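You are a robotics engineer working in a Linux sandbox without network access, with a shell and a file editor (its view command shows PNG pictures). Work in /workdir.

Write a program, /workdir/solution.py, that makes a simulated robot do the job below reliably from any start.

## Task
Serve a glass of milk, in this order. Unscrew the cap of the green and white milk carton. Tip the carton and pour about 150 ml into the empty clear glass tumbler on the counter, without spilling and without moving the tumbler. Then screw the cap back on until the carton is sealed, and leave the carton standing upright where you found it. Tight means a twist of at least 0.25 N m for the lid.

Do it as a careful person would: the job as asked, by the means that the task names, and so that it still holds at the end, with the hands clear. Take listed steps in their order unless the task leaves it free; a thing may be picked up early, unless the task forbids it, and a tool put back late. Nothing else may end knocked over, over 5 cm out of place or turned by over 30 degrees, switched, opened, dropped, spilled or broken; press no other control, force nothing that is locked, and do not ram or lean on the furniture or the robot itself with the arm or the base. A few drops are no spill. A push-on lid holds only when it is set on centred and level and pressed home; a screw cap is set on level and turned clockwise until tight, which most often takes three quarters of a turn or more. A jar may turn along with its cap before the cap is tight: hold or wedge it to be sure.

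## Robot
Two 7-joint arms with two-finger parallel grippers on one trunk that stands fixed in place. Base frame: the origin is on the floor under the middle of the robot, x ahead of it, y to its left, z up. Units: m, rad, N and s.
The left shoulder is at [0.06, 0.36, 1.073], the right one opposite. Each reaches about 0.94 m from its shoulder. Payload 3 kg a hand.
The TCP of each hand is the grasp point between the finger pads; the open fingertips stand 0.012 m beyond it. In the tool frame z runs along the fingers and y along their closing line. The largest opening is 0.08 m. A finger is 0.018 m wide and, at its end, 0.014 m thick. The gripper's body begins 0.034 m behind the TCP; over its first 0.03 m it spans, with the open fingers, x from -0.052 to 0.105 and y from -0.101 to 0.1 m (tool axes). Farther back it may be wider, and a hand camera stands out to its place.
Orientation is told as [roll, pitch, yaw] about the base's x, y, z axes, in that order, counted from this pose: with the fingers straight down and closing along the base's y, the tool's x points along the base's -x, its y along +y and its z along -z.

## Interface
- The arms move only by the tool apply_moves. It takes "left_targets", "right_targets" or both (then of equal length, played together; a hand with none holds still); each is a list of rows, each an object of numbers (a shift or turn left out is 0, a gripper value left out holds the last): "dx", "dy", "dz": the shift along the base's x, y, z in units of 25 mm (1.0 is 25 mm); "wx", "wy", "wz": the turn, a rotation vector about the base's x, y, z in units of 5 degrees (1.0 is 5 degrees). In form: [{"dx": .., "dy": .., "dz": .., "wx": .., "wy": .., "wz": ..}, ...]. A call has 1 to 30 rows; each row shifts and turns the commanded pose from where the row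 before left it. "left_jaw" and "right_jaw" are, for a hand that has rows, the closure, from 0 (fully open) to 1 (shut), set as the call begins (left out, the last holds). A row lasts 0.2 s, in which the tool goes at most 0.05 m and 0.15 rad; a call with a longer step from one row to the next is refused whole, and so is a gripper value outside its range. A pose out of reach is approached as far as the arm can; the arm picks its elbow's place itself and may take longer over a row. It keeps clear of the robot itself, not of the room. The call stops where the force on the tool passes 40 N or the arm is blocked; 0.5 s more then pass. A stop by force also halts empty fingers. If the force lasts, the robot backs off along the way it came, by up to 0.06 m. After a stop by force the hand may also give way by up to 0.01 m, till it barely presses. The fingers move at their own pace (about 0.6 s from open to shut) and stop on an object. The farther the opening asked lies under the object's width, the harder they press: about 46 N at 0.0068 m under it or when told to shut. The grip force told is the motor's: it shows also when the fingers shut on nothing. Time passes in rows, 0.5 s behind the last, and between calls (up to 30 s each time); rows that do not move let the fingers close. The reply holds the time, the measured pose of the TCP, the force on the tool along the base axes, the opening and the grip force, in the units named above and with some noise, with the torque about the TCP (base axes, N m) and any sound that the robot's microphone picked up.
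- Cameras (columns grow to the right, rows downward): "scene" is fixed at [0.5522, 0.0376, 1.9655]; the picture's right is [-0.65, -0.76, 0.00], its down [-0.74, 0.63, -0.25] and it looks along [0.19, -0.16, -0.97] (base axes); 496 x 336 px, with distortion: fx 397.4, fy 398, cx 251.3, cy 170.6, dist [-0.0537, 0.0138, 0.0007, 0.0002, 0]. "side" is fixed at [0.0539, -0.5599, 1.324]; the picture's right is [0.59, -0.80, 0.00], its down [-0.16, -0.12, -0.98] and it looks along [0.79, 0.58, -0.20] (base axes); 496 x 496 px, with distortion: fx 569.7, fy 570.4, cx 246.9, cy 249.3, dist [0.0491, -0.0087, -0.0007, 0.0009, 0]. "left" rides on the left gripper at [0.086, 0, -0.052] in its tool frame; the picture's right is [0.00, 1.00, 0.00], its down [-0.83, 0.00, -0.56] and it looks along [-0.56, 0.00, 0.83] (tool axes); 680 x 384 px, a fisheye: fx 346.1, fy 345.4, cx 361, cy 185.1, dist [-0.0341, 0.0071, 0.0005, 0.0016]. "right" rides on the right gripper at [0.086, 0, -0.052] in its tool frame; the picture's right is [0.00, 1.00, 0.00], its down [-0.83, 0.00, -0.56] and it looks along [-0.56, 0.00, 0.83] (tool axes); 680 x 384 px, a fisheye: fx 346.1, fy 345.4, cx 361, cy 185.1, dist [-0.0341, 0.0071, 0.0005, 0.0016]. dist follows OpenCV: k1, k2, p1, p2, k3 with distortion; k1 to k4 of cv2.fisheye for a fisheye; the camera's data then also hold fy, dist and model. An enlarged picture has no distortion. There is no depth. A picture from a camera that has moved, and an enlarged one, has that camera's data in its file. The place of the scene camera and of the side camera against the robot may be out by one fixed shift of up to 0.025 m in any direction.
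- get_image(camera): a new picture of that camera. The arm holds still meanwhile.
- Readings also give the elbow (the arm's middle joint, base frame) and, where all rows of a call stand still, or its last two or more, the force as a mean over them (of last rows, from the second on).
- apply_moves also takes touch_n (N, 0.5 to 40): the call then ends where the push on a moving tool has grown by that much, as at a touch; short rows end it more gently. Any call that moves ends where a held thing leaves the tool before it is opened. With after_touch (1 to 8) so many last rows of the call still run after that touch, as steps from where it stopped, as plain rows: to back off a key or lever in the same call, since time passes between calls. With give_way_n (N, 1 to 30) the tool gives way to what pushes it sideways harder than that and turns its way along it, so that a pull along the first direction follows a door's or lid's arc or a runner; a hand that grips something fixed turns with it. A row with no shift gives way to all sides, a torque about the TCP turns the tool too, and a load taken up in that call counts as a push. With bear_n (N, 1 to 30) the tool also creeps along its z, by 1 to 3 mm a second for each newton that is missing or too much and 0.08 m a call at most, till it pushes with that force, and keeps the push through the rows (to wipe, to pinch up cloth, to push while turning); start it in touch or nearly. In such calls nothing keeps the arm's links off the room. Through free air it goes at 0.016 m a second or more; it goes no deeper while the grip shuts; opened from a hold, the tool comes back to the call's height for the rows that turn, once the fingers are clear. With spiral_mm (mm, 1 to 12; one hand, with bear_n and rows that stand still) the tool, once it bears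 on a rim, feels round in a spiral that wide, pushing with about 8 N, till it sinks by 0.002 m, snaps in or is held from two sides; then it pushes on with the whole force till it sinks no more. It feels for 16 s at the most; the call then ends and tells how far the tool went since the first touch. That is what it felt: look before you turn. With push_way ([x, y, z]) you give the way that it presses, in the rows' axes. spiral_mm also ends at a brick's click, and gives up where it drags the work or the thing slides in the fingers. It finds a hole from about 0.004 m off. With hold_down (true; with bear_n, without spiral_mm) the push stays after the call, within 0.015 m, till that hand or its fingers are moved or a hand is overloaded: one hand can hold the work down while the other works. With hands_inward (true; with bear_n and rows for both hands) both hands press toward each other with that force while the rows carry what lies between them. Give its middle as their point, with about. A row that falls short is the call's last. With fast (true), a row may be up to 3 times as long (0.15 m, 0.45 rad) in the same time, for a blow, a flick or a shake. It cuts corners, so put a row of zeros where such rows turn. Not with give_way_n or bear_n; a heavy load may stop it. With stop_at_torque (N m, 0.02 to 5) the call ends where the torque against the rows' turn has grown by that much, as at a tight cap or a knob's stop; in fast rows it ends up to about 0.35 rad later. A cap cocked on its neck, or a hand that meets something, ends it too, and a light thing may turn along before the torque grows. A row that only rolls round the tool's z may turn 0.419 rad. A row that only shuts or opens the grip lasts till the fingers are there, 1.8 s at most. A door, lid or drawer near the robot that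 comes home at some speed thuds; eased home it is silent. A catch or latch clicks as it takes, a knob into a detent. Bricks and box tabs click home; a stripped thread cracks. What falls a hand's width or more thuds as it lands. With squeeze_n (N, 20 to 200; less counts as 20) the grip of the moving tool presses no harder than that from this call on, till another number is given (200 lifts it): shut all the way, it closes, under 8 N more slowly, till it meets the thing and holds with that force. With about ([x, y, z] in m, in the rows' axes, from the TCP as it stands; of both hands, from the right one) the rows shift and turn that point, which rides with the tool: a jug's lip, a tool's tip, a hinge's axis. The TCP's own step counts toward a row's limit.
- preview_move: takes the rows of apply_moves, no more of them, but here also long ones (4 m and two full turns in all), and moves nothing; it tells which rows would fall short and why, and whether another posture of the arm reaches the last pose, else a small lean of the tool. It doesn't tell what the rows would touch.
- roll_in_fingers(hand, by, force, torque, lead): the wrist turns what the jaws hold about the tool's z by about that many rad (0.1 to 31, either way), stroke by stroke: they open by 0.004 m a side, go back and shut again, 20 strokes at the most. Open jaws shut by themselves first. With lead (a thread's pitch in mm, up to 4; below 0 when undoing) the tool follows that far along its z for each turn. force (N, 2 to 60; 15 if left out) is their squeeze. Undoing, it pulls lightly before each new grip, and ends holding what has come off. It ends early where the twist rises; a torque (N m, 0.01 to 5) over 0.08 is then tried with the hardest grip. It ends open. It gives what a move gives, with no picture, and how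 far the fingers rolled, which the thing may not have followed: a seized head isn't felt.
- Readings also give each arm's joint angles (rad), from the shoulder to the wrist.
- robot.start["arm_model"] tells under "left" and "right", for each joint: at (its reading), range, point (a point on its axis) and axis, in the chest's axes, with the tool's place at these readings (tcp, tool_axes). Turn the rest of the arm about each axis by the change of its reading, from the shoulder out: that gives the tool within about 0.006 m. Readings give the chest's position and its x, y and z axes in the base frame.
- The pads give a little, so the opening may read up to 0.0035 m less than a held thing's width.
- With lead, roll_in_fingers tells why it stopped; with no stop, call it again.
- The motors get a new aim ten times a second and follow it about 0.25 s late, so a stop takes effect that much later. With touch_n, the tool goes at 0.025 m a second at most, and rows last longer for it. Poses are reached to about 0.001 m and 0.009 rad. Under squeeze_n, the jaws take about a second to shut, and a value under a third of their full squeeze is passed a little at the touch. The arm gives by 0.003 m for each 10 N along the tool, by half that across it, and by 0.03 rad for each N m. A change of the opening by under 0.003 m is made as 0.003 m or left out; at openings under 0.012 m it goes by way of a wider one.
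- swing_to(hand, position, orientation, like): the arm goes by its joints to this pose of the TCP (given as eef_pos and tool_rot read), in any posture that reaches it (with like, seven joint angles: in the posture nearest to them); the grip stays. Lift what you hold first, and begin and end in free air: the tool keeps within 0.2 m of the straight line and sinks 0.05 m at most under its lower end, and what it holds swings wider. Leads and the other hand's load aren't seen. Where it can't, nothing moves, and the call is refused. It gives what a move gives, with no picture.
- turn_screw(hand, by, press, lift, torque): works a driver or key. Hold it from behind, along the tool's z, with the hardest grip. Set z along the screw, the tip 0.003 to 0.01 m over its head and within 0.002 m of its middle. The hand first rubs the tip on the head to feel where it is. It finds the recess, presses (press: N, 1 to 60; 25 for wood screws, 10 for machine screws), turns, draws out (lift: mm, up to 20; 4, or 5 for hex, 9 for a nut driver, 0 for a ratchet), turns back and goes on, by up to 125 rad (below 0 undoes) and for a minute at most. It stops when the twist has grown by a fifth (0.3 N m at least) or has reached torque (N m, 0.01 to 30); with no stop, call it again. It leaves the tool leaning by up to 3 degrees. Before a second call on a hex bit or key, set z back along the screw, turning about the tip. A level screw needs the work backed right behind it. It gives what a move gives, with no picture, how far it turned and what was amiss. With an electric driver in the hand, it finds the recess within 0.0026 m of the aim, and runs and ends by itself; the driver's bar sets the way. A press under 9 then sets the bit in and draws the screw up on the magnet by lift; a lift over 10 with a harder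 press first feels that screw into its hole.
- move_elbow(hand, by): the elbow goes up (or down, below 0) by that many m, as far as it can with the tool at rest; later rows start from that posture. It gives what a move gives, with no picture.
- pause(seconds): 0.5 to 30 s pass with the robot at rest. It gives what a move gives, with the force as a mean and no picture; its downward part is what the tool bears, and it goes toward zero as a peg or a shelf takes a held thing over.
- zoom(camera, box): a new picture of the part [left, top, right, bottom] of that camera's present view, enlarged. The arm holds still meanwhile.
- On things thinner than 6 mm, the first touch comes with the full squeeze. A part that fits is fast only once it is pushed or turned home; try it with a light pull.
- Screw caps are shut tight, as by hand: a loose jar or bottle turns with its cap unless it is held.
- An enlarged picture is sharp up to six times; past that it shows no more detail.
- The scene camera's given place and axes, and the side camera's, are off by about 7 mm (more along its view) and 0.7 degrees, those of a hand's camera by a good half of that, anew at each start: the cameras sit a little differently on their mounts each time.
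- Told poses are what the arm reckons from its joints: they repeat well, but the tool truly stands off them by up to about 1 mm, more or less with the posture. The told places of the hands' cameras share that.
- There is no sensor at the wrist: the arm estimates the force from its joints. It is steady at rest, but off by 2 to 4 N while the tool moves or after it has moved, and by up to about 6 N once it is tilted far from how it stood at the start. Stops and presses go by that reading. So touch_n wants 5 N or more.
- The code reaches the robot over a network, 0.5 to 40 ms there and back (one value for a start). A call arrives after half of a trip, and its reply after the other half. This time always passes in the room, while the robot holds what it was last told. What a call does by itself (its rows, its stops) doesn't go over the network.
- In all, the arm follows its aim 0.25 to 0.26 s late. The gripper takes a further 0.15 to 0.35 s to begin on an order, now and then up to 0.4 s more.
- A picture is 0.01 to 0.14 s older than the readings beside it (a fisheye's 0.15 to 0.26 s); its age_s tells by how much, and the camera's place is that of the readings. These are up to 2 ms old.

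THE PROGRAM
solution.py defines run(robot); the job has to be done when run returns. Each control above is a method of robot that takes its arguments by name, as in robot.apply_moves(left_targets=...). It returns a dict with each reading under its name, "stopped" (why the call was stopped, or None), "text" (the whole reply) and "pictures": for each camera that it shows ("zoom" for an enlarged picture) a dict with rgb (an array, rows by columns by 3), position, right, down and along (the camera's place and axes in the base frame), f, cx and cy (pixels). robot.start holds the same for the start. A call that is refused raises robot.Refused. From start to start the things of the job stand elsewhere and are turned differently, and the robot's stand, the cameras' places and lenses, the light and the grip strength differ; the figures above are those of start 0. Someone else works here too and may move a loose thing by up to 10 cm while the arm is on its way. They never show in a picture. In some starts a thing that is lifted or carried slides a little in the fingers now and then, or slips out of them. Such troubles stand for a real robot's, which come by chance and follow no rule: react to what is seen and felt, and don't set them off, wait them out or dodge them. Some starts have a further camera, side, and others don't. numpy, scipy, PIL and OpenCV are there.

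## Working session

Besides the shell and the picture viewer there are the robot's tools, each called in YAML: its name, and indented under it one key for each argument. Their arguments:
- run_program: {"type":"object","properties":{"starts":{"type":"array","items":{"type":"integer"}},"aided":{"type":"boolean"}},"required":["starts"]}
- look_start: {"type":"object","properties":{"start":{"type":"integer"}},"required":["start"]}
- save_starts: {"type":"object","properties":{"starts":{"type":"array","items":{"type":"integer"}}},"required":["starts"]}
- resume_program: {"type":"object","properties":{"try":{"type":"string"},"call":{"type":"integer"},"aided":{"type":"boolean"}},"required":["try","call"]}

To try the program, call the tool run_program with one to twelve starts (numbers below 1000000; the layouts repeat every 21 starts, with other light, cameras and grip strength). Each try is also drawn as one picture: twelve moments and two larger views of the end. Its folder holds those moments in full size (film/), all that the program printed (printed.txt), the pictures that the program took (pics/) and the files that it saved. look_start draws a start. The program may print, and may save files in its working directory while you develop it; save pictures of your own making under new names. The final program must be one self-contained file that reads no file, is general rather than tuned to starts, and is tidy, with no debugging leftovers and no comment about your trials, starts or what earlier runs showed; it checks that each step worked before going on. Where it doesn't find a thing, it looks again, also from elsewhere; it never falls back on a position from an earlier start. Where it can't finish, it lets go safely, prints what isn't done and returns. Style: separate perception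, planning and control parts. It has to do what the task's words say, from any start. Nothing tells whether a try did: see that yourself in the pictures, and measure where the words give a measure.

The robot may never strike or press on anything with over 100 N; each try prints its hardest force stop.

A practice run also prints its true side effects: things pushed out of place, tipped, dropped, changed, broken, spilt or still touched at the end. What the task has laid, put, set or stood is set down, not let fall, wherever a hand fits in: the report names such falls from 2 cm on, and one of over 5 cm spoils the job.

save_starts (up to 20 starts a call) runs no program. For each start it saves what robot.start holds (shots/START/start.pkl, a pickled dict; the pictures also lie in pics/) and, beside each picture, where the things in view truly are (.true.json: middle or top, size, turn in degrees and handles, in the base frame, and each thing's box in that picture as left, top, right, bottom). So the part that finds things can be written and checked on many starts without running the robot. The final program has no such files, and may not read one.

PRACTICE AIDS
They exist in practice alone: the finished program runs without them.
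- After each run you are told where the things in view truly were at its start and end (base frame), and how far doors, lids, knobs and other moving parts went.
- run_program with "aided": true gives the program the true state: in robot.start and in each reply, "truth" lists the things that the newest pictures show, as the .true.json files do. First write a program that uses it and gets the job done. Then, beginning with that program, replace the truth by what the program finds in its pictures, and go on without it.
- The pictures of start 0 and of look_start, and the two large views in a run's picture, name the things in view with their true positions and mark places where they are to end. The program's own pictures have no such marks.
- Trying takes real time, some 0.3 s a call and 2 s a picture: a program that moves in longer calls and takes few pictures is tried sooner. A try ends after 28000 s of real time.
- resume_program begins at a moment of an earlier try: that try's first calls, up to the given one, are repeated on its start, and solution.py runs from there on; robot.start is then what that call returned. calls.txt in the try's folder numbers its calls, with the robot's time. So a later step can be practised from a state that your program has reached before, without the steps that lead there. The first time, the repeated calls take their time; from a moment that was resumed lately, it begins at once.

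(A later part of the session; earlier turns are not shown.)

```bash
cd /workdir; cat src/c_plan.py
```

```text
# ----------------------------------------------------------------------------- planning

GRIP_HEIGHTS = (0.140, 0.153)   # the higher one passes over the glass
GRIP_SHORT = 0.005          # the TCP stays this far short of the carton's axis
CARRY_LIFT = 0.020
STAND_OFF = 0.130
FULL_TILT = np.radians(105)
HOVER = 0.050               # the helper looks at neck or cap with its TCP this far above
CAP_GRIP = 0.0135           # from the cap's rim up to the TCP that holds it
CRAMPED = 6.0               # cost from which on the carton is first moved to a better place
BLOCKED = 100.0             # cost of a path that cannot be taken

HAND_BALLS = np.array(
    [(x, y, z, 0.020) for x in (-0.012, 0.012) for y in (-0.085, -0.045, 0, 0.045, 0.085) for z in (-0.056, -0.09)]
    + [(0.086, 0, -0.054, 0.022), (0.06, 0, -0.085, 0.014)]
    + [(-0.038, y, z, 0.014) for y in (-0.01, 0.01) for z in (-0.055, -0.08)]
    + [(0, s * y, z, r) for s in (-1, 1) for y, z, r in ((0.06, -0.13, 0.03), (0.047, 0, 0.012), (0.055, -0.025, 0.014))])
CARTON_FROM_NECK = np.array(
    [(h - NECK_HEIGHT, a * CARTON_SIDE / 2, b * CARTON_SIDE / 2)
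     for h in np.linspace(0, SHOULDER_HEIGHT + 0.003, 9) for a in (-1, 0, 1) for b in (-1, 0, 1) if a or b])


def angle_about(axis, u, v):
    u, v = (w - np.multiply.outer(w @ axis, axis) for w in (u, v))
    return np.arctan2(np.cross(u, v) @ axis, np.sum(u * v, -1))


def two_turns(outer, inner, start, end, branch):
    """Angles about two axes at right angles that take start to end; nan where there are none."""
    a, b = end @ outer, start @ inner
    rest = np.sum(start * start, -1) - a ** 2 - b ** 2
    middle = (np.multiply.outer(a, outer) + np.multiply.outer(b, inner)
              + np.multiply.outer(branch * np.sqrt(np.where(rest > 0, rest, np.nan)), np.cross(outer, inner)))
    return angle_about(outer, middle, end), angle_about(inner, start, middle)


class ArmModel:
    """Kinematics of one arm, for batches of postures, with balls that wrap its links."""

    def __init__(self, model, chest):
        self.home = np.array(model["at"])
        self.low, self.high = np.array(model["range"]).T
        self.point = np.array(model["point"]) + chest
        self.axis = unit(np.array(model["axis"]))
        self.tcp = np.array(model["tcp"]) + chest
        self.axes = nearest_rotation(np.array(model["tool_axes"]).T)
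        self.cross = np.cross(np.eye(3), self.axis[:, None, :])
        self.ball_link, self.ball_centre, self.ball_radius = map(np.array, zip(*self._link_balls()))

    def _link_balls(self):
        shoulder, upper, elbow, wrist = self.point[1:5]
        fore = self.axis[4] * np.sign(self.axis[4] @ (wrist - elbow))
        hinge, tool = self.axis[5], self.axes[:, 2]
        offset = self.tcp - wrist - tool * (tool @ (self.tcp - wrist))
        return ([(2, shoulder + t * (upper - shoulder), 0.07) for t in (0.5, 1.0)]
                + [(3, elbow + t * self.axis[3], 0.07) for t in (-0.05, 0.05)]
                + [(4, wrist - t * fore, 0.062) for t in (0.31, 0.25, 0.2)]
                + [(4, wrist - t * fore + 0.08 * hinge, 0.04) for t in (0.17, 0.12, 0.07)]
                + [(4, wrist + t * hinge, 0.058) for t in (0.035, 0.075)]
                + [(5, wrist, 0.058), (5, wrist + offset / 2 - 0.02 * tool, 0.052)]
                + [(5, wrist + offset + t * tool, 0.052) for t in (-0.035, 0.0, 0.035)]
                + [(6, self.tcp - 0.13 * tool, 0.052)])

    def _turns(self, joint, angle):
        k = self.cross[joint]
        return np.eye(3) + np.sin(angle)[:, None, None] * k + (1 - np.cos(angle))[:, None, None] * (k @ k)

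    def _frames(self, q):
        turned, moved, frames = np.eye(3), 0.0, []
        for joint, point in enumerate(self.point):
            own = self._turns(joint, q[:, joint] - self.home[joint])
            moved = moved + (turned @ (point - own @ point)[..., None])[..., 0]
            turned = turned @ own
            frames.append((turned, moved))
        return (np.stack(part, 1) for part in zip(*frames))

    def balls(self, q):
        turned, moved = self._frames(q.reshape(-1, 7))
        centres = np.einsum("nkij,kj->nki", turned[:, self.ball_link], self.ball_centre) + moved[:, self.ball_link]
        return centres.reshape(q.shape[:-1] + (-1, 3))

    def freedom(self, q):
        """How far (rad) a posture is from the joint limits and from the stretched elbow."""
        return np.minimum(np.minimum(q - self.low, self.high - q).min(-1), q[..., 3] - 0.5)

    def postures(self, pose, count=60):
        """Postures that reach a pose, in closed form for a sweep of the last joint."""
        last = np.tile(np.linspace(self.low[6], self.high[6], count), 4) - self.home[6]
        wrist_branch, shoulder_branch = np.repeat([[1, 1, -1, -1], [1, -1, 1, -1]], count, axis=1)
        shoulder, elbow, wrist, axis = self.point[0], self.point[3], self.point[4], self.axis
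        back = lambda m: m.transpose(0, 2, 1)
        whole = pose_axes(pose) @ self.axes.T
        six = whole @ back(self._turns(6, last))
        wrist_now = pose[:3] + whole @ (self.point[6] - self.tcp) + six @ (wrist - self.point[6])
        u, v = wrist - elbow, shoulder - elbow
        cosine = (u @ u + v @ v - np.sum((wrist_now - shoulder) ** 2, 1)) / (2 * np.sqrt((u @ u) * (v @ v)))
        bend = angle_about(axis[3], u, v)
        t4 = bend - np.sign(bend) * np.arccos(np.where(np.abs(cosine) < 1, cosine, np.nan))
        t5, t6 = two_turns(axis[4], axis[5], np.einsum("nji,nj->ni", six, shoulder - wrist_now),
                           back(self._turns(3, t4)) @ v - u, wrist_branch)
        three = six @ back(self._turns(3, t4) @ self._turns(4, t5) @ self._turns(5, t6))
        t1, t2 = two_turns(axis[0], axis[1], axis[2], three @ axis[2], shoulder_branch)
        t3 = angle_about(axis[2], axis[3], back(self._turns(0, t1) @ self._turns(1, t2)) @ three @ axis[3])
        q = (np.column_stack([t1, t2, t3, t4, t5, t6, last]) + self.home - self.low) % (2 * np.pi) + self.low
        return q[np.all(q <= self.high, 1) & (np.abs(q[:, 0]) < 1.8)]

    def follow(self, q, poses):
        """Postures along paths with the least joint motion, as the arm itself takes them, and their freedom."""
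        q = np.broadcast_to(q, (len(poses), 7)).copy()
        axes, path, freedom = pose_axes(poses), [], []
        for k in range(poses.shape[1]):
            for _ in range(4):
                turned, moved = self._frames(q)
                tcp = turned[:, 6] @ self.tcp + moved[:, 6]
                miss = np.hstack([poses[:, k, :3] - tcp, 0.3 * turn_between(turned[:, 6] @ self.axes, axes[:, k])])
                axis = np.einsum("nkij,kj->nki", turned, self.axis)
                lever = tcp[:, None] - np.einsum("nkij,kj->nki", turned, self.point) - moved
                jac = np.concatenate([np.cross(axis, lever), 0.3 * axis], 2)
                step = (jac @ np.linalg.solve(jac.transpose(0, 2, 1) @ jac + 1e-4 * np.eye(6), miss[..., None]))[..., 0]
                q = q + np.clip(step, -0.4, 0.4)
            path.append(q)
            freedom.append(np.where(np.linalg.norm(miss, axis=1) < 0.002, self.freedom(q), -1.0))
        return np.stack(path, 1), np.min(freedom, 0)


@dataclass
class Scene:
    edge: float             # x of the counter's front
    carton: np.ndarray      # middle of its foot
    carton_yaw: float
    glass: np.ndarray       # middle of its foot
    bare: np.ndarray        # spots where the counter itself was seen


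def corner_gap(a, b):
    return np.hypot(np.maximum(a, 0), np.maximum(b, 0)) + np.minimum(np.maximum(a, b), 0)


def room_gaps(scene, points, radius, carton_stands=False):
    """Least gap of each path to the room, and to the edge of the counter's free strip."""
    x, z = points[..., 0], points[..., 2]
    gaps = [corner_gap(scene.edge - x, z - COUNTER_Z),
            corner_gap(scene.edge + APPLIANCE_DEPTH - x, z - APPLIANCE_TOP) + 0.008]
    standing = [(scene.glass, GLASS_RADIUS, GLASS_HEIGHT)] + carton_stands * [(scene.carton, 0.05, CAP_TOP)]
    for foot, width, height in standing:
        gaps.append(corner_gap(np.hypot(x - foot[0], points[..., 1] - foot[1]) - width, z - foot[2] - height))
    least = lambda gap: (gap - radius).reshape(len(points), -1).min(1)
    return least(np.min(gaps, 0)), least(corner_gap(scene.edge + FREE_DEPTH - x, z - APPLIANCE_TOP))


def body_balls(arm, q, poses):
    centres = np.concatenate([arm.balls(q), in_base(poses, HAND_BALLS[:, :3])], -2)
    return centres, np.concatenate([arm.ball_radius, HAND_BALLS[:, 3]])


def gap_between(centres, radius, other_centres, other_radius):
    """Least gap of each path's balls to one fixed set of balls."""
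    a, b = centres.reshape(len(centres), -1, 3), other_centres.reshape(-1, 3)
    apart = np.sqrt(np.maximum(np.sum(a * a, -1)[..., None] + np.sum(b * b, -1) - 2 * a @ b.T, 0))
    return (np.min(apart - np.resize(other_radius, len(b)), -1) - np.resize(radius, a.shape[1])).min(1)


def path_cost(freedom, gap, strip_gap, wanted_gap=0.025):
    """Zero for a roomy path; it grows as joints near their limits and gaps get narrow."""
    return (3 * (np.maximum(0.5 - freedom, 0) / 0.5) ** 2 + 2 * (np.maximum(wanted_gap - gap, 0) / wanted_gap) ** 2
            + 20 * np.maximum(0.02 - strip_gap, 0) + BLOCKED * ((freedom < 0.05) | (gap < 0.004)))


def rate_path(arm, scene, q, poses, neck=None, wanted_gap=0.025):
    path, freedom = arm.follow(q, poses)
    gap, strip = room_gaps(scene, *body_balls(arm, path, poses))
    if neck is not None:
        gap, strip = np.minimum((gap, strip), room_gaps(scene, in_base(poses, neck + CARTON_FROM_NECK), 0.0))
    return path, path_cost(freedom, gap, strip, wanted_gap)


def travel(waypoints):
    legs = np.diff(waypoints, axis=-2)
    return (np.linalg.norm(legs[..., :3], axis=-1) + 0.15 * np.abs(legs[..., 3:]).sum(-1)).sum(-1)


def level_pose(position, yaw, tilt=0.0):
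    """Fingers level and along yaw, the camera above them; tilt rolls the hand to its right."""
    return np.array([*position, yaw, np.pi / 2, np.pi + tilt])


def grasp_pose(carton, yaw, neck):
    """The grasp that puts the carton's neck at that place in the tool frame."""
    return level_pose(carton + (NECK_HEIGHT - neck[0]) * UP - neck[2] * heading(yaw), yaw)


def reach_poses(grasp, scene):
    """The way to a grasp: ready above the counter's front, stand-off, grasp."""
    stand_off = shifted(grasp, -STAND_OFF * heading(grasp[3]))
    ready = shifted(stand_off, 0.16 * UP - 0.03 * heading(grasp[3]))
    ready[0] = min(ready[0], scene.edge - 0.06)
    return np.array([ready, stand_off, grasp])


def eye_pose(target, yaw, elevation, distance):
    """The pose whose camera looks at target from that distance and elevation, facing along yaw."""
    pose = np.array([0, 0, 0, yaw, np.pi / 2 - elevation - EYE_LEAN, 0])
    eye = target + distance * (np.sin(elevation) * UP - np.cos(elevation) * heading(yaw))
    return shifted(pose, eye - pose_axes(pose) @ EYE_IN_TOOL)


def rest_pose(hand):
    return np.array([0.42, 0.42 * SIDE[hand], 1.32, -0.3 * SIDE[hand], 0, 0])


def down_pose(position, yaw):
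    return np.array([*position, yaw, 0.0, 0.0])


def survey_poses(hand):
    """Three slanting and two steep views of the counter, all above anything that stands on it."""
    poses = []
    for x, y, z, *angles in ((0.47, 0.25, 1.33, -25, 20, 0), (0.58, 0.28, 1.31, -55, 8, 0), (0.54, 0.06, 1.30, 15, 15, 0),
                             (0.70, 0.00, 1.36, -15, 55, 180), (0.72, 0.26, 1.36, 0, 52, 180)):
        pose = np.array([0, 0, 0, *np.radians(angles) * [SIDE[hand], 1, SIDE[hand]]])
        poses.append(shifted(pose, [x, SIDE[hand] * y, z] - pose_axes(pose) @ EYE_IN_TOOL))
    return poses


def tilt_holding(volume):
    """The tilt at which the carton holds just that many ml."""
    tilts, inner = np.radians(np.arange(100, 20, -0.25)), CARTON_SIDE - 0.002
    along = NECK_HEIGHT - np.linspace(0, SHOULDER_HEIGHT, 200)
    depth = np.clip(inner / 2 - NECK_RADIUS + along / np.tan(tilts)[:, None], 0, inner)
    return np.interp(volume, 1e6 * inner * SHOULDER_HEIGHT * depth.mean(1), tilts)


def pour_pose(hand, glass, yaw, tilt, neck):
    """The holder's pose at one tilt: the lip over the glass, as low as hand and carton allow."""
    side, cos, sin = SIDE[hand], np.cos(tilt), np.sin(tilt)
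    pose = level_pose(np.zeros(3), yaw, side * tilt)
    short = 0.013 + 0.075 * max(0.0, 1 - tilt / np.radians(55))
    lip = pose_axes(pose) @ (neck + [0, side * NECK_RADIUS, 0])
    flank = CARTON_SIDE / 2 - NECK_RADIUS
    height = max(NECK_HEIGHT * cos + flank * sin + 0.02,
                 (neck[0] + 0.032) * cos + (0.104 - NECK_RADIUS) * sin + 0.014,
                 GLASS_HEIGHT + 0.014 + (flank + (GLASS_RADIUS - 0.013) * max(cos, 0)) / max(sin, 0.8))
    return shifted(pose, glass + height * UP - short * heading(yaw - side * np.pi / 2) - lip)


def free_places(scene, ys, depth):
    """Those places along the counter's front where its pattern was seen to be bare."""
    places = np.array([[scene.edge + depth, y, COUNTER_Z] for y in ys])
    return places[np.linalg.norm(places[:, None] - scene.bare, axis=2).min(1) < 0.05]


def parking_places(scene, helper):
    places = free_places(scene, SIDE[helper] * np.arange(0.16, 0.49, 0.04), 0.05)
    return places[np.linalg.norm(places - scene.carton, axis=1) > 0.09]


@dataclass
class Pouring:
    yaw: float
    approach: np.ndarray    # holder: from the work pose to the side of the glass
    watch: np.ndarray       # helper: from its rest pose to the pose that it watches from
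    cost: float


@dataclass
class Plan:
    """A way to take the carton and carry it, either to the work pose or to another place on the counter."""
    holder: str
    neck: np.ndarray        # top of the carton's neck in the holder's tool frame
    ready_posture: np.ndarray
    reach: np.ndarray       # ready, stand-off, grasp
    carry: np.ndarray       # lifted, two corners, end
    end_posture: np.ndarray     # at the work pose, or at the ready pose of the other place
    cost: float
    cap_yaw: float = 0.0    # of the helper over the neck
    leave: np.ndarray = None    # like reach, at the other place


class Planner:
    """Picks the hands and their paths by playing candidates through the arm models."""

    def __init__(self, start):
        chest = np.array(start["chest position"])
        self.arms = {hand: ArmModel(start["arm_model"][hand], chest) for hand in HANDS}
        self.rest = {hand: arm.follow(arm.home, between([[*arm.tcp, 0, 0, 0], rest_pose(hand)], 8)[None])[0][0, -1]
                     for hand, arm in self.arms.items()}

    def plan(self, scene, holders):
        """How to serve with the carton where it stands or, if that is cramped, how to move it first; None if neither."""
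        direct = self.serving(scene, holders)
        return direct if direct and direct.cost < CRAMPED else self.staging(scene, holders) or direct

    def serving(self, scene, holders):
        """The best plan in which one of these hands holds the carton all through the job, or None."""
        best, bound = None, BLOCKED
        for holder, grasp, neck in self._grasps(scene, holders):
            works = [level_pose([0.58, SIDE[holder] * y, grasp[2] + CARRY_LIFT], grasp[3] + swing)
                     for y in (0.06, -0.02, -0.10) for swing in (-0.5, 0.0, 0.5)]
            for plan in self._holds(holder, scene, grasp, neck, works)[:8]:
                if plan.cost < bound - 0.5:
                    plan.cap_yaw, cost = self._capping(plan)
                    plan.cost += cost
                if plan.cost < bound - 0.5:
                    plan.cost += self.cap_route(plan, scene, parking_places(scene, OTHER[holder]), plan.end_posture)[1]
                if plan.cost < bound - 0.2:
                    plan.cost += self.pouring(holder, scene, plan.carry[-1], plan.end_posture, neck).cost
                    if plan.cost < bound:
                        best, bound = plan, plan.cost
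        return best

    def staging(self, scene, holders):
        """The best plan that stands the carton where it is easy to serve from, or None."""
        places = [place for place in free_places(scene, np.arange(-0.1, 0.21, 0.1), 0.07)
                  if np.linalg.norm(place - scene.glass) > 0.15 and np.linalg.norm(place - scene.carton) > 0.005]
        best, bound = None, BLOCKED
        for foot, yaw in itertools.product(places, (0.5, -0.3)):
            spin = wrapped(yaw - scene.carton_yaw, np.pi / 2)
            move = self._moving(scene, foot, [spin, spin - np.copysign(np.pi / 2, spin)])
            plan = move and move.cost < bound - 1.5 and self.serving(replace(scene, carton=foot, carton_yaw=yaw), holders)
            if plan and move.cost + plan.cost < bound:
                best, bound = move, move.cost + plan.cost
        return best

    def homing(self, scene, foot, yaw):
        """The best plan that stands the carton at that foot and yaw, or None: the way from there, played backward."""
        way = self._moving(replace(scene, carton=foot, carton_yaw=yaw), scene.carton, [scene.carton_yaw - yaw])
        return way and replace(way, ready_posture=way.end_posture, reach=way.leave, carry=way.carry[::-1], leave=way.reach)

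    def _moving(self, scene, foot, spins):
        """The best plan that stands the carton at that foot, turned by one of the spins; None if there is none."""
        plans = []
        for holder, grasp, neck in self._grasps(scene, HANDS):
            ends = [grasp_pose(foot + CARRY_LIFT * UP, grasp[3] + spin, neck) for spin in spins]
            for plan in self._holds(holder, scene, grasp, neck, ends):
                plan.leave = reach_poses(shifted(plan.carry[-1], -CARRY_LIFT * UP), scene)
                poses = between([plan.carry[-1], *plan.leave[::-1]], 4)
                path, cost = rate_path(self.arms[holder], scene, plan.end_posture, poses[None])
                plans.append(replace(plan, end_posture=path[0, -1], cost=plan.cost + cost[0]))
        return min((plan for plan in plans if plan.cost < BLOCKED), key=lambda plan: plan.cost, default=None)

    @staticmethod
    def _grasps(scene, holders):
        yaws = wrapped(scene.carton_yaw, np.pi / 2) + np.pi / 2 * np.array([0, -1, 1])
        for height, holder, yaw in itertools.product(GRIP_HEIGHTS, holders, yaws[np.abs(yaws) < np.radians(80)]):
            neck = np.array([NECK_HEIGHT - height, 0.0, GRIP_SHORT])
            yield holder, grasp_pose(scene.carton, yaw, neck), neck

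    def _holds(self, hand, scene, grasp, neck, ends):
        """Plans that carry the carton from the grasp to one of the end poses, the best first."""
        arm = self.arms[hand]
        q = arm.postures(grasp)
        q = q[arm.freedom(q) > 0.05]
        if not len(q):
            return []
        q = q[np.argsort(-arm.freedom(q))][::1 + len(q) // 16]
        reach = reach_poses(grasp, scene)
        poses = np.vstack([grasp, between(reach[::-1], 4)])
        backward, cost = rate_path(arm, scene, q, np.broadcast_to(poses, (len(q),) + poses.shape))
        cost += 50 * (grasp[2] - COUNTER_Z - GRIP_HEIGHTS[0])
        chosen, plans = [], []
        for k in np.argsort(cost):
            if cost[k] < BLOCKED and len(chosen) < 3 and all(np.linalg.norm(q[k] - other) > 1.0 for other in chosen):
                chosen.append(q[k])
                routes = np.concatenate([self._carries(grasp, end) for end in ends])
                path, total = rate_path(arm, scene, q[k], between(routes, 3), neck, CARRY_LIFT)
                total += cost[k] + 0.5 * travel(routes) + 4 * (routes[:, 0, 2] - grasp[2] - CARRY_LIFT)
                plans += [Plan(hand, neck, backward[k, -1], reach, routes[n], path[n, -1], total[n])
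                          for group in np.split(np.arange(len(routes)), len(ends))
                          for n in [group[total[group].argmin()]] if total[n] < BLOCKED]
        return sorted(plans, key=lambda plan: plan.cost)

    @staticmethod
    def _carries(grasp, end):
        """Ways from just over the grasp to an end pose: straight, round the glass, or over it."""
        routes = []
        for lift, dodge in [(0.0, dodge) for dodge in (0.0, -0.05, 0.05, -0.10, 0.10)] + [(GLASS_HEIGHT, 0.0)]:
            lifted = shifted(grasp, (CARRY_LIFT + lift) * UP)
            front = np.array([end[0], lifted[1] + dodge, lifted[2], *(lifted[3:] + end[3:]) / 2])
            routes.append([lifted, shifted(lifted, [-0.02, dodge, 0]), front, end])
        return np.array(routes)

    def way_back(self, plan, scene, pose, q):
        """The holder's waypoints from a pose to just over the place where it took the carton."""
        routes = self._carries(plan.reach[2], pose)[:, ::-1]
        routes = np.concatenate([routes, routes[:1, [0, 0, 0, 3]]])
        cost = rate_path(self.arms[plan.holder], scene, q, between(routes, 4), plan.neck, CARRY_LIFT)[1]
        return routes[np.argmin(cost + 0.5 * travel(routes) + 4 * routes[:, -1, 2]), 1:]

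    def _capping(self, plan):
        """The best yaw for the helper over the neck, and its cost."""
        helper = OTHER[plan.holder]
        arm, holder = self.arms[helper], self.arms[plan.holder]
        neck = in_base(plan.carry[-1], plan.neck)[0]
        line = neck - arm.point[0]
        yaws = np.arctan2(line[1], line[0]) - SIDE[helper] * np.array([0.0, 0.4, 0.8])
        routes = np.array([[rest_pose(helper), down_pose(neck + 0.08 * UP, yaw), down_pose(neck, yaw)] for yaw in yaws])
        poses = between(routes, 4)
        path, freedom = arm.follow(self.rest[helper], poses)
        apart = gap_between(*body_balls(arm, path, poses), holder.balls(plan.end_posture), holder.ball_radius)
        cost = path_cost(freedom, apart, 1.0, 0.04)
        return yaws[cost.argmin()], cost.min()

    def cap_route(self, plan, scene, places, holder_q):
        """The helper's way from beside the held carton to just over the best of these places, and its cost.

        It runs low over the counter and ends with a quarter turn.
        """
        hand = OTHER[plan.holder]
        arm, side, work = self.arms[hand], SIDE[hand], plan.carry[-1]
        high, low = in_base(work, plan.neck)[0, 2] + HOVER, COUNTER_Z + CAP_GRIP + CARRY_LIFT
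        routes = np.array([[rest_pose(hand), down_pose([0.58, y, high], yaw), down_pose([0.60, y, low], yaw),
                            down_pose([*place[:2], low], yaw), down_pose([*place[:2], low], turned)]
                           for place in places for y in (0.33 * side, 0.44 * side)
                           for yaw, turned in side * np.radians([(-45, 45), (45, -45), (0, -90)])])
        poses = between(routes, 5)
        path, cost = rate_path(arm, scene, self.rest[hand], poses, wanted_gap=CARRY_LIFT)
        helper = body_balls(arm, path, poses)
        apart = np.minimum(gap_between(*helper, *body_balls(self.arms[plan.holder], holder_q, work)),
                           gap_between(*helper, in_base(work, plan.neck + CARTON_FROM_NECK), 0.005))
        cost = cost + path_cost(1.0, apart, 1.0, 0.04) + 0.5 * travel(routes[:, 1:])
        return routes[cost.argmin(), 1:], cost.min()

    def pouring(self, hand, scene, work, q, neck):
        """The best way to pour from the work pose, and the helper's way to watch it."""
        arm = self.arms[hand]
        yaws = np.radians(np.arange(-60, 61, 10))
        routes = []
        for yaw in yaws:
            tilting = [pour_pose(hand, scene.glass, yaw, tilt, neck) for tilt in np.linspace(0, FULL_TILT, 8)]
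            routes.append([work, [work[0], *tilting[0][1:]], *tilting])
        routes = np.array(routes)
        poses = np.concatenate([between(routes[:, :3], 4), routes[:, 3:]], 1)
        path, cost = rate_path(arm, scene, q, poses, neck, 0.012)
        cost = cost + 0.5 * travel(routes[:, :3])
        best = Pouring(0.0, routes[0, :3], routes[0, :3], np.inf)
        for k in np.argsort(cost)[:3]:
            if cost[k] < min(best.cost, BLOCKED):
                watch, watch_cost = self._watching(OTHER[hand], scene, arm, path[k], poses[k], neck)
                if cost[k] + watch_cost < best.cost:
                    best = Pouring(yaws[k], routes[k, :3], watch, cost[k] + watch_cost)
        return best

    def _watching(self, helper, scene, holder, holder_path, holder_poses, neck):
        arm, target = self.arms[helper], scene.glass + 0.07 * UP
        views = np.array([eye_pose(target, -SIDE[helper] * np.radians(yaw), np.radians(21), distance)
                          for yaw in (35, 50, 65, 80, 95, 110) for distance in (0.25, 0.31, 0.37)])
        routes = np.array([[rest_pose(helper), shifted(view, 0.12 * UP - 0.05 * heading(view[3])), view] for view in views])
        poses = between(routes, 4)
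        path, cost = rate_path(arm, scene, self.rest[helper], poses, wanted_gap=0.04)
        centres, radius = body_balls(holder, holder_path, holder_poses)
        load = in_base(holder_poses, neck + CARTON_FROM_NECK[-8:])
        watching = body_balls(arm, path[:, -1], views)
        apart = np.minimum(gap_between(*watching, centres, radius), gap_between(*watching, load, 0.012))
        eyes = in_base(views, EYE_IN_TOOL)[:, 0]
        marks = circle(scene.glass + 0.05 * UP, 0.025, 6)
        sight = eyes[:, None, None] + np.linspace(0.1, 0.9, 12)[:, None, None] * (marks - eyes[:, None])[:, None]
        hidden = np.maximum(0.01 - gap_between(sight, 0.0, centres[-4:], radius), 0)
        cost = (cost + path_cost(1.0, apart - 0.015, 1.0, 0.03) + 150 * hidden
                + 3 * (np.linalg.norm(eyes - target, axis=1) - 0.25))
        return routes[cost.argmin()], cost.min()
```

```bash
cd /workdir; cat src/b_see.py
```

```text
# ----------------------------------------------------------------------------- perception

class View:
    """One picture with its camera; mount is the camera's shift and turn from its told place."""

    def __init__(self, picture, mount=np.zeros(6)):
        self.picture, self.mount = picture, mount
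        self.rgb = np.asarray(picture["rgb"], np.float32)
        self.log = np.log(self.rgb + 12)
        self.grey = self.log.mean(2)
        axes = nearest_rotation(np.column_stack([picture["right"], picture["down"], picture["along"]]))
        self.position = np.asarray(picture["position"], float) + axes @ mount[:3]
        self.axes = axes @ turn(mount[3:])
        self.focal = np.array([picture["f"], picture.get("fy", picture["f"])])
        self.centre = np.array([picture["cx"], picture["cy"]])
        self.dist = np.asarray(picture.get("dist", np.zeros(5)), float)
        self.fisheye = picture.get("model") == "fisheye"

    def project(self, points):
        x, y, z = np.moveaxis((points - self.position) @ self.axes, -1, 0)
        k = self.dist
        if self.fisheye:
            off = np.hypot(x, y) + 1e-12
            angle = np.arctan2(off, z)
            scale = angle * np.polyval([*k[3::-1], 1], angle ** 2) / off
            flat = x * scale, y * scale
        else:
            x, y = x / np.maximum(z, 1e-6), y / np.maximum(z, 1e-6)
            r2 = np.minimum(x * x + y * y, 2.0)
            scale = np.polyval([k[4], k[1], k[0], 1], r2)
            flat = (x * scale + 2 * k[2] * x * y + k[3] * (r2 + 2 * x * x),
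                    y * scale + 2 * k[3] * x * y + k[2] * (r2 + 2 * y * y))
        return np.stack(flat, -1) * self.focal + self.centre

    def shows(self, pixels):
        inside = np.all((pixels > 2) & (pixels < np.array(self.grey.shape[::-1]) - 3), -1)
        return inside & (np.linalg.norm((pixels - self.centre) / self.focal, axis=-1) < 0.97)

    def sample(self, image, points):
        """Values of one of this view's images at a table of points, and where they are in sight."""
        pixels = self.project(points).astype(np.float32)
        return cv2.remap(image, pixels, None, cv2.INTER_LINEAR), self.shows(pixels)


def level_grid(low, high, z, step):
    """Points of a level plane: rows go along x and columns along y."""
    x, y = np.meshgrid(np.arange(low[0], high[0], step), np.arange(low[1], high[1], step), indexing="ij")
    return np.stack([x, y, np.full_like(x, z)], -1)


def blur(image, sigma):
    return cv2.GaussianBlur(image, (0, 0), sigma)


def summit(scores):
    """Row and column of the highest score, to a fraction of a step; None if it is on the border."""
    row, column = np.unravel_index(np.argmax(scores), scores.shape)
    if not (0 < row < scores.shape[0] - 1 and 0 < column < scores.shape[1] - 1):
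        return None
    lines = scores[row - 1:row + 2, column], scores[row, column - 1:column + 2]
    return np.array([row, column]) + [(a - c) / (2 * (a - 2 * b + c) - 1e-12) for a, b, c in lines]


def counter_pattern(view, grid):
    flat, seen = view.sample(view.grey, grid)
    return blur(flat, 0.7) - blur(flat, 6), seen


def pattern_matches(views, reach):
    """Rows (view, view, place in the one, place in the other) of spots of the counter's pattern."""
    step, half = 0.0015, 14
    grid = level_grid(*WORKTOP, COUNTER_Z, step)
    patterns, seen = zip(*(counter_pattern(view, grid) for view in views))
    wide = half + int(reach / step)
    matches = []
    for row, column in itertools.product(*(range(wide, size - wide, 2 * half) for size in grid.shape[:2])):
        patch, window = (np.s_[row - k:row + k + 1, column - k:column + k + 1] for k in (half, wide))
        for a, b in itertools.combinations([k for k in range(len(views)) if seen[k][window].all()], 2):
            scores = cv2.matchTemplate(patterns[b][window], patterns[a][patch], cv2.TM_CCOEFF_NORMED)
            best = summit(scores)
            if best is not None and scores.max() > 0.75:
                place = grid[row, column]
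                matches.append((a, b, place, place + step * np.append(best - wide + half, 0)))
    return matches


def calibrate(pictures):
    """Mounts of the hand cameras that make their pictures of the counter agree.

    pictures lists (hand, picture).  Returns the mounts, the corrected views and the spots that agree.
    """
    count = len(pictures)
    spread = np.concatenate([np.tile([0.003] * 3 + [0.006] * 3, 2), np.tile([0.0005] * 3 + [0.001] * 3, count)])
    owner = np.kron(np.hstack([np.eye(2)[[HANDS.index(hand) for hand, _ in pictures]], np.eye(count)]), np.eye(6))
    owner = owner.reshape(count, 6, -1)
    errors = np.zeros(len(spread))
    corrected = lambda: [View(picture, part @ errors) for (_, picture), part in zip(pictures, owner)]

    def sensitivity(view, place):
        ray = place - view.position
        onto_counter = (np.eye(3) - np.outer(ray / ray[2], UP))[:2]
        return onto_counter @ np.hstack([view.axes, np.cross(view.axes.T, ray).T])

    for reach, scales in ((0.020, (0.008, 0.004, 0.002, 0.001, 0.001)), (0.006, (0.001, 0.0007, 0.0005, 0.0005))):
        views = corrected()
        matches = pattern_matches(views, reach)
        if len(matches) < 50:
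            raise Trouble("the counter is not seen")
        slope = np.array([sensitivity(views[a], p) @ owner[a] - sensitivity(views[b], q) @ owner[b] for a, b, p, q in matches])
        wanted = np.array([(q - p)[:2] for _, _, p, q in matches]) + slope @ errors
        for scale in scales:
            miss = np.linalg.norm(slope @ errors - wanted, axis=1)
            weight = np.repeat(1 / (scale ** 2 * (1 + (miss / scale) ** 2) ** 2), 2) / 4
            rows = slope.reshape(-1, len(errors))
            errors = np.linalg.solve(rows.T * weight @ rows + np.diag(spread ** -2), rows.T * weight @ wanted.ravel())
    spots = np.array([match[2] for match, off in zip(matches, miss) if off < 0.001])
    return dict(zip(HANDS, errors[:12].reshape(2, 6))), corrected(), spots


def edge_offsets(view, pixels, reach, thin):
    """For each stretch of an outline: its normal, how far along it an edge lies (px), and how clear that is."""
    along = unit(np.gradient(pixels, axis=1))
    normal = np.stack([-along[..., 1], along[..., 0]], -1)
    offsets = np.arange(-int(2 * reach) - 6, int(2 * reach) + 7) / 2
    places = (pixels[:, :, None] + offsets[:, None] * normal[:, :, None]).astype(np.float32)
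    colours = cv2.remap(view.rgb, places.reshape(-1, len(offsets), 2), None, cv2.INTER_LINEAR, None, cv2.BORDER_REPLICATE)
    profile = colours.reshape(places.shape[:3] + (3,)).mean(1)
    change = np.linalg.norm(ndimage.gaussian_filter1d(profile, 2.0, axis=1, order=1 + thin), axis=2)
    change *= (5 + 10 * thin) / (np.linalg.norm(ndimage.gaussian_filter1d(profile, 4.0, axis=1), axis=2) + 40)
    best = np.argmax((change * np.exp(-0.5 * (offsets / reach) ** 2))[:, 5:-5], 1) + 5
    rows = np.arange(len(best))
    for _ in range(2):
        best += np.argmax([change[rows, best + k] for k in (-1, 0, 1)], 0) - 1
    a, b, c = (change[rows, best + k] for k in (-1, 0, 1))
    peak = (b >= a) & (b >= c)
    return normal, offsets[best] + peak * (a - c) / (4 * (a - 2 * b + c) - 1e-9), peak * b / (b + 0.1)


def fit_outline(views, outline, guess, spread, reaches, thin=False):
    """Parameters that lay an outline onto the edges (or thin lines) in the views, and how well they do.

    outline(parameters, view) gives stretches of points and which of them face the camera.
    spread is the uncertainty of the guess and reaches are the distances (m) searched in turn.
    """
    guess, spread = np.array(guess, float), np.array(spread, float)
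    change = np.zeros(len(guess))
    for reach in reaches:
        slopes, offsets, clear, scales = [], [], [], []
        for view in views:
            points, facing = outline(guess + change * spread, view)
            pixels = view.project(points)
            keep = facing & view.shows(pixels).all(1)
            if not keep.any():
                continue
            scale = max(reach * view.focal[0] / np.linalg.norm(points[keep].mean((0, 1)) - view.position), 1.5)
            normal, offset, clearness = edge_offsets(view, pixels[keep], scale, thin)
            moved = [view.project(outline(guess + (change + 0.01 * e) * spread, view)[0][keep]) for e in np.eye(len(guess))]
            slopes.append(np.sum((moved - pixels[keep]) * normal, -1).mean(-1).T / 0.01)
            offsets.append(offset)
            clear.append(clearness)
            scales.append(np.full(len(offset), scale))
        if not slopes:
            return guess, 0.0
        slope, offset, clearness, scale = map(np.concatenate, (slopes, offsets, clear, scales))
        wanted = offset + slope @ change
        for tolerance in (scale, scale / 2, scale / 2, scale / 3, scale / 3):
            weight = clearness / (tolerance ** 2 * (1 + ((slope @ change - wanted) / tolerance) ** 2) ** 2)
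            change = np.linalg.solve(slope.T * weight @ slope + np.eye(len(guess)), slope.T * weight @ wanted)
    return guess + change * spread, np.mean(clearness * (np.abs(slope @ change - wanted) < scale / 2))


def stretches(start, end, count):
    share = (np.arange(count)[:, None] + np.linspace(0.1, 0.9, 6)) / count
    return start + share[..., None] * (end - start)


def arcs(centre, radius, count):
    return circle(centre, radius, 6 * count).reshape(count, 6, 3)


def carton_outline(parameters, view):
    """Edges of a carton that stands at x, y and yaw."""
    x, y, yaw = parameters
    half, rounding, top = CARTON_SIDE / 2, CARTON_ROUNDING, CARTON_HEIGHT
    foot, parts, facing = np.array([x, y, COUNTER_Z]), [], []
    normals = heading(yaw + np.pi / 2 * np.arange(4))
    lit = normals @ (view.position - foot) > half
    above = view.position[2] > COUNTER_Z + top + 0.05
    for k, (normal, across) in enumerate(zip(normals, np.roll(normals, -1, 0))):
        corner = foot + (half - rounding) * (normal + across)
        aside = unit(np.cross(UP, corner - view.position))
        corner = corner + rounding * aside * np.sign(aside @ (normal + across))
        side = stretches(foot + half * normal - 0.027 * across, foot + half * normal + 0.027 * across, 3)
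        parts += [stretches(corner + 0.01 * UP, corner + 0.2 * UP, 8), side + top * UP, side]
        facing += [lit[k] != lit[(k + 1) % 4]] * 8 + [above and not lit[k]] * 3 + [lit[k]] * 3
    return np.concatenate(parts), np.array(facing)


def greenness(view):
    return np.clip((view.log[..., 1] - np.maximum(view.log[..., 0], view.log[..., 2]) - 0.08) / 0.15, 0, 1)


def find_carton(views):
    """x, y and yaw of the standing carton, from its green square top and then its edges; None if unseen."""
    step = 0.003
    grid = level_grid(*WORKTOP, COUNTER_Z + CARTON_HEIGHT, step)
    green, seen = map(np.array, zip(*(view.sample(greenness(view), grid) for view in views)))
    share = ((green * seen).sum(0) / np.maximum(seen.sum(0), len(views) / 4)).astype(np.float32) ** 2
    local = level_grid((-20 * step,) * 2, (20.5 * step,) * 2, 0, step)
    yaws, scores = np.radians(np.arange(-45, 45, 5)), []
    for yaw in yaws:
        out = np.abs(local @ heading([yaw, yaw + np.pi / 2]).T).max(-1) - CARTON_SIDE / 2
        inside, around = out < 0, (out > 0) & (out < 0.012)
        scores.append(cv2.filter2D(share, -1, inside / inside.sum() - around / around.sum()))
    k, row, column = np.unravel_index(np.argmax(scores), np.shape(scores))
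    away = unit(grid[row, column, :2] - np.mean([view.position[:2] for view in views], 0))
    fits = [fit_outline(views, carton_outline, [*(grid[row, column, :2] + depth * away), yaws[k]], (0.015, 0.015, 0.15),
                        (0.008, 0.008, 0.005, 0.003, 0.002)) for depth in (0, 0.012, 0.024, 0.036, 0.048)]
    place, quality = max(fits, key=lambda fit: fit[1])
    return place, quality


def carton_corners(foot, yaw):
    ring = foot + CARTON_SIDE / np.sqrt(2) * heading(yaw + np.pi / 4 + np.pi / 2 * np.arange(4))
    return np.vstack([ring, ring + CARTON_HEIGHT * UP])


def carton_seen_at(view, foot, yaw):
    """Whether a near view shows the carton standing at that place."""
    place, quality = fit_outline([view], carton_outline, [*foot[:2], yaw], (0.005, 0.005, 0.05), (0.006, 0.004, 0.002, 0.0012))
    return quality > 0.3 and np.linalg.norm(place[:2] - foot[:2]) < 0.007


def carton_unmoved(before, now, foot):
    """Whether two pictures of a fixed camera show the green top of the carton at the same place."""
    top = foot + CARTON_HEIGHT * UP
    scale, middle = before.focal[0] / np.linalg.norm(top - before.position), tuple(before.project(top))
    size, reach = int(0.13 * scale), 4
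    patch = cv2.getRectSubPix(greenness(before), (size, size), middle)
    window = cv2.getRectSubPix(greenness(now), (size + 2 * reach, size + 2 * reach), middle)
    scores = cv2.matchTemplate(window, patch, cv2.TM_CCOEFF_NORMED)
    best = summit(scores)
    return best is not None and scores.max() > 0.75 and np.linalg.norm(best - reach) < 0.003 * scale


def find_edge(views, spots):
    """x of the counter's front: where the bright band ends that lies just ahead of its pattern."""
    front = np.percentile(spots[:, 0], 5)
    grid = level_grid((front - 0.06, -0.3), (front + 0.04, 0.3), COUNTER_Z, 0.002)
    flat, seen = map(np.hstack, zip(*(view.sample(view.grey, grid) for view in views)))
    slope = np.gradient(flat, axis=0)[:, seen.all(0)]
    return grid[np.argmin(np.median(slope, 1)), 0, 0] - EDGE_BAND


def open_view(view, hidden):
    """1 where the picture is not covered by the body that has these corners."""
    mask = np.ones(view.grey.shape, np.float32)
    if hidden is not None:
        cv2.fillConvexPoly(mask, cv2.convexHull(view.project(hidden).astype(np.int32)), 0)
    return mask


def rim_scores(views, grid, hidden):
    """For each point of a grid at the height of the glass's rim: how well thin lines ring it."""
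    step = grid[1, 0, 0] - grid[0, 0, 0]
    half = int(RIM_RADIUS / step) + 3
    x, y = np.mgrid[-half:half + 1, -half:half + 1] * step
    ring = np.exp(-0.5 * ((np.hypot(x, y) - RIM_RADIUS) / 0.0012) ** 2)
    ring, double = ring / ring.sum(), 2 * np.arctan2(y, x)
    lines, cover = 0, 0
    for view in views:
        flat, seen = view.sample(view.grey, grid)
        seen = seen * view.sample(open_view(view, hidden), grid)[0]
        xx, xy, yy = (ndimage.gaussian_filter(flat, 0.0014 / step, order=order) for order in ((2, 0), (1, 1), (0, 2)))
        line = np.array([xx - yy, 2 * xy]) * np.sign(xx + yy)
        lines, cover = lines + seen * line / np.sqrt(np.sum(line ** 2, 0) + 0.03 ** 2), cover + seen
    around = lambda image, weights: cv2.filter2D(image, -1, weights, borderType=cv2.BORDER_CONSTANT)
    return ((around(lines[0], ring * np.cos(double)) + around(lines[1], ring * np.sin(double)))
            / np.sqrt(len(views) * (around(cover, ring) + 0.1 * len(views))))


def rim_outline(parameters, view):
    return arcs([*parameters, COUNTER_Z + RIM_HEIGHT], RIM_RADIUS, 16), np.ones(16, bool)


def find_glass(views, region=WORKTOP, hidden=None):
    """Middle of the glass's foot, and by what factor its rim outdoes the next best ring."""
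    grid = level_grid(*region, COUNTER_Z + RIM_HEIGHT, 0.0015)
    scores = rim_scores(views, grid, hidden)
    best = grid.reshape(-1, 3)[scores.argmax()]
    rival = scores[np.linalg.norm(grid - best, axis=-1) > 0.025].max()
    place, _ = fit_outline(views, rim_outline, best[:2], (0.004, 0.004), (0.004, 0.003, 0.002), thin=True)
    return np.append(place, COUNTER_Z), scores.max() / max(rival, 1e-3)


def find_rim(view, glass):
    """The foot of the glass as one near view has it, from its rim; and the fit's quality."""
    def outline(foot, _):
        return arcs(foot + RIM_HEIGHT * UP, RIM_RADIUS, 16), np.ones(16, bool)
    return fit_outline([view], outline, glass, (0.002, 0.002, 0.003), (0.004, 0.003, 0.002), thin=True)


def slid(points, slide):
    """Tool-frame points of the carton after a slide: up, forward and a turn about the closing line."""
    up, forward, angle = np.moveaxis(np.asarray(slide, float), -1, 0)[..., None]
    x, y, z = np.atleast_2d(points).T
    cos, sin = np.cos(angle), np.sin(angle)
    return np.stack(np.broadcast_arrays(x * cos + z * sin + up, y, z * cos - x * sin + forward), -1)


class GripWatch:
    """Follows how the carton slides in the fingers, by the print on the face that the holder's camera sees."""

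    BLURS = (8.0, 3.0, 1.2)

    def __init__(self, view, grasp, neck):
        self.first, self.grasp, self.slide = view, grasp, np.zeros(3)
        share = np.random.default_rng(0).random((30000, 3))
        face = neck - [NECK_HEIGHT - 0.16, 0.031, CARTON_SIDE / 2] + share * [0.058, 0.062, 0]
        places = in_base(grasp, face)[None]
        sound = view.shows(view.project(places))[0] & (np.linalg.norm(places[0] - view.position, axis=1) > 0.026)
        self.marks = []
        for sigma in self.BLURS:
            values = view.sample(self._ink(view, sigma), places)[0][0]
            keep = np.flatnonzero(sound & (np.abs(values) > np.percentile(np.abs(values[sound]), 70)))[:int(6000 / sigma)]
            self.marks.append((face[keep], values[keep]))

    @staticmethod
    def _ink(view, sigma):
        paper = view.rgb.min(2)
        return blur(paper, sigma) - blur(paper, 3 * sigma)

    def _likeness(self, ink, marks, slides):
        points, values = marks
        now, seen = self.first.sample(ink, slid(points, np.atleast_2d(slides)) @ pose_axes(self.grasp).T + self.grasp[:3])
        now = now * seen
        return now @ values / np.sqrt(np.sum(now ** 2, 1) * (values @ values) + 1e-9)

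    def update(self, picture):
        """Measures the slide in a new picture, and returns how well the print matches (0 to 1)."""
        inks = [self._ink(View(picture), sigma) for sigma in self.BLURS]
        scale = np.array([0.001, 0.001, 0.015])
        steps = np.array(list(itertools.product(np.arange(-12, 3, 1.5), (-2, 0, 2), np.arange(-6, 7, 1.5))))
        tried = self.slide + steps * scale
        fits = []
        for slide in (self.slide, tried[np.argmax(self._likeness(inks[0], self.marks[0], tried))]):
            for ink, marks, sigma in zip(inks, self.marks, self.BLURS):
                simplex = slide / scale + np.vstack([np.zeros(3), np.eye(3)]) * sigma / 8
                fit = optimize.minimize(lambda p: -self._likeness(ink, marks, p * scale)[0], simplex[0], method="Nelder-Mead",
                                        options=dict(initial_simplex=simplex, xatol=0.03, fatol=1e-3))
                slide = fit.x * scale
            fits.append((slide, -fit.fun))
        self.slide, likeness = max(fits, key=lambda fit: fit[1])
        return likeness


def facing_arc(centre, radius, view, first, last, count):
    """Stretches of a level circle, between two angles (degrees) counted from the side that faces the camera."""
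    line = view.position - centre
    angles = np.arctan2(line[1], line[0]) + np.radians(np.linspace(first, last, 6 * count))
    return (centre + radius * heading(angles)).reshape(count, 6, 3)


def find_spout(views, guess, capped):
    """Middle of the top of the upright carton's neck, from the white flange on the green top; and the fit's quality."""
    def outline(neck, view):
        inner = ((neck - CAP_SKIRT * UP, CAP_RADIUS, view, -65, 65, 5) if capped else (neck, NECK_RADIUS, view, 125, 235, 5))
        points = np.concatenate([facing_arc(neck - FLANGE_DROP * UP, FLANGE_RADIUS, view, -100, 100, 10), facing_arc(*inner)])
        return points, np.ones(len(points), bool)

    shifts = level_grid((-0.015, -0.015), (0.015, 0.015), 0, 0.00075).reshape(-1, 3)
    contrast = 0
    for view, (margin, sign) in itertools.product(views, ((0.0012, 1), (-0.0012, -1))):
        ring = facing_arc(guess - FLANGE_DROP * UP, FLANGE_RADIUS + margin, view, -100, 100, 6).reshape(-1, 3)
        green, seen = view.sample(greenness(view), ring + shifts[:, None])
        contrast = contrast + sign * (green * seen).mean(1)
    return fit_outline(views, outline, guess + shifts[contrast.argmax()], (0.002, 0.002, 0.001), (0.0012, 0.001, 0.0007))


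def find_cap(view, guess, reach):
    """Middle of the foot of the cap that lies on the counter within reach of guess; None if it is not seen."""
    step = 0.0007
    grid = level_grid(guess[:2] - reach - 0.03, guess[:2] + reach + 0.03, COUNTER_Z + CAP_HEIGHT / 2, step)
    green, seen = view.sample(greenness(view), grid)
    ray = guess + CAP_HEIGHT / 2 * UP - view.position
    lean, along = CAP_HEIGHT / 2 * np.hypot(*ray[:2]) / abs(ray[2]), unit(ray * [1, 1, 0])
    local = level_grid((-40 * step,) * 2, (40.5 * step,) * 2, 0, step)
    out = np.linalg.norm(local - np.clip(local @ along, -lean, lean)[..., None] * along, axis=-1) - CAP_RADIUS
    inside, around = (out > -0.004) & (out < 0), (out > 0) & (out < 0.004)
    scores = cv2.filter2D(np.sqrt(green) * seen, -1, inside / inside.sum() - around / around.sum(), borderType=cv2.BORDER_CONSTANT)
    best = summit(scores)
    if best is not None and scores.max() > 0.4:
        return np.append(grid[0, 0, :2] + best * step, COUNTER_Z)


def milk_radius(height):
    """Inner radius of the tumbler at a height over its foot."""
    return 0.0336 + 0.049 * height


def milk_volume(level):
    low, high = milk_radius(GLASS_FLOOR), milk_radius(level)
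    return 1e6 * np.pi * (level - GLASS_FLOOR) * (low * low + low * high + high * high) / 3


class LevelGauge:
    """Reads the milk in the glass from a camera that stands still, against a picture of the empty glass.

    The surface draws a line at the same height on the near and on the far wall.
    """

    STEP = 0.0005
    HEIGHTS = np.arange(0.002, 0.082, STEP)

    def __init__(self, empty, glass):
        foot = find_rim(empty, glass)[0]
        self.walls = [np.array([facing_arc(foot + h * UP, milk_radius(h), empty, middle - 55, middle + 55, 10).reshape(-1, 3)
                                for h in self.HEIGHTS]) for middle in (0, 180)]
        self.empty, self.before = empty, self._steps(empty)

    def _steps(self, view):
        """Change of colour with height, in ten strips of either wall."""
        strips = np.array([view.sample(view.log, wall)[0] for wall in self.walls]).reshape(2, len(self.HEIGHTS), 10, 6, 3).mean(3)
        return 4 * ndimage.gaussian_filter1d(strips, 1.6, axis=1, order=1, mode="nearest")

    def read(self, picture, most):
        """The milk (ml) up to the most that is possible, and how clear its lines are (0 to 1)."""
        steps = self._steps(View({**self.empty.picture, "rgb": picture["rgb"]}, self.empty.mount))
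        new = np.minimum(np.linalg.norm(steps, axis=-1), np.linalg.norm(steps - self.before, axis=-1))
        new = np.maximum(new - 0.01, 0) / (new + 0.08)
        rows, strips = np.arange(len(self.HEIGHTS))[:, None], np.arange(10)
        near, far = (np.max([ndimage.map_coordinates(wall, np.broadcast_arrays(rows + slant * (strips - 4.5), strips), order=1).mean(1)
                             for slant in np.arange(-0.8, 0.81, 0.2)], 0) for wall in new)
        score = (near + ndimage.maximum_filter1d(far, 9)) / 2
        volumes = milk_volume(self.HEIGHTS)
        best = np.argmax(score * (volumes > 12) * (volumes < most))
        return volumes[best], score[best]
```

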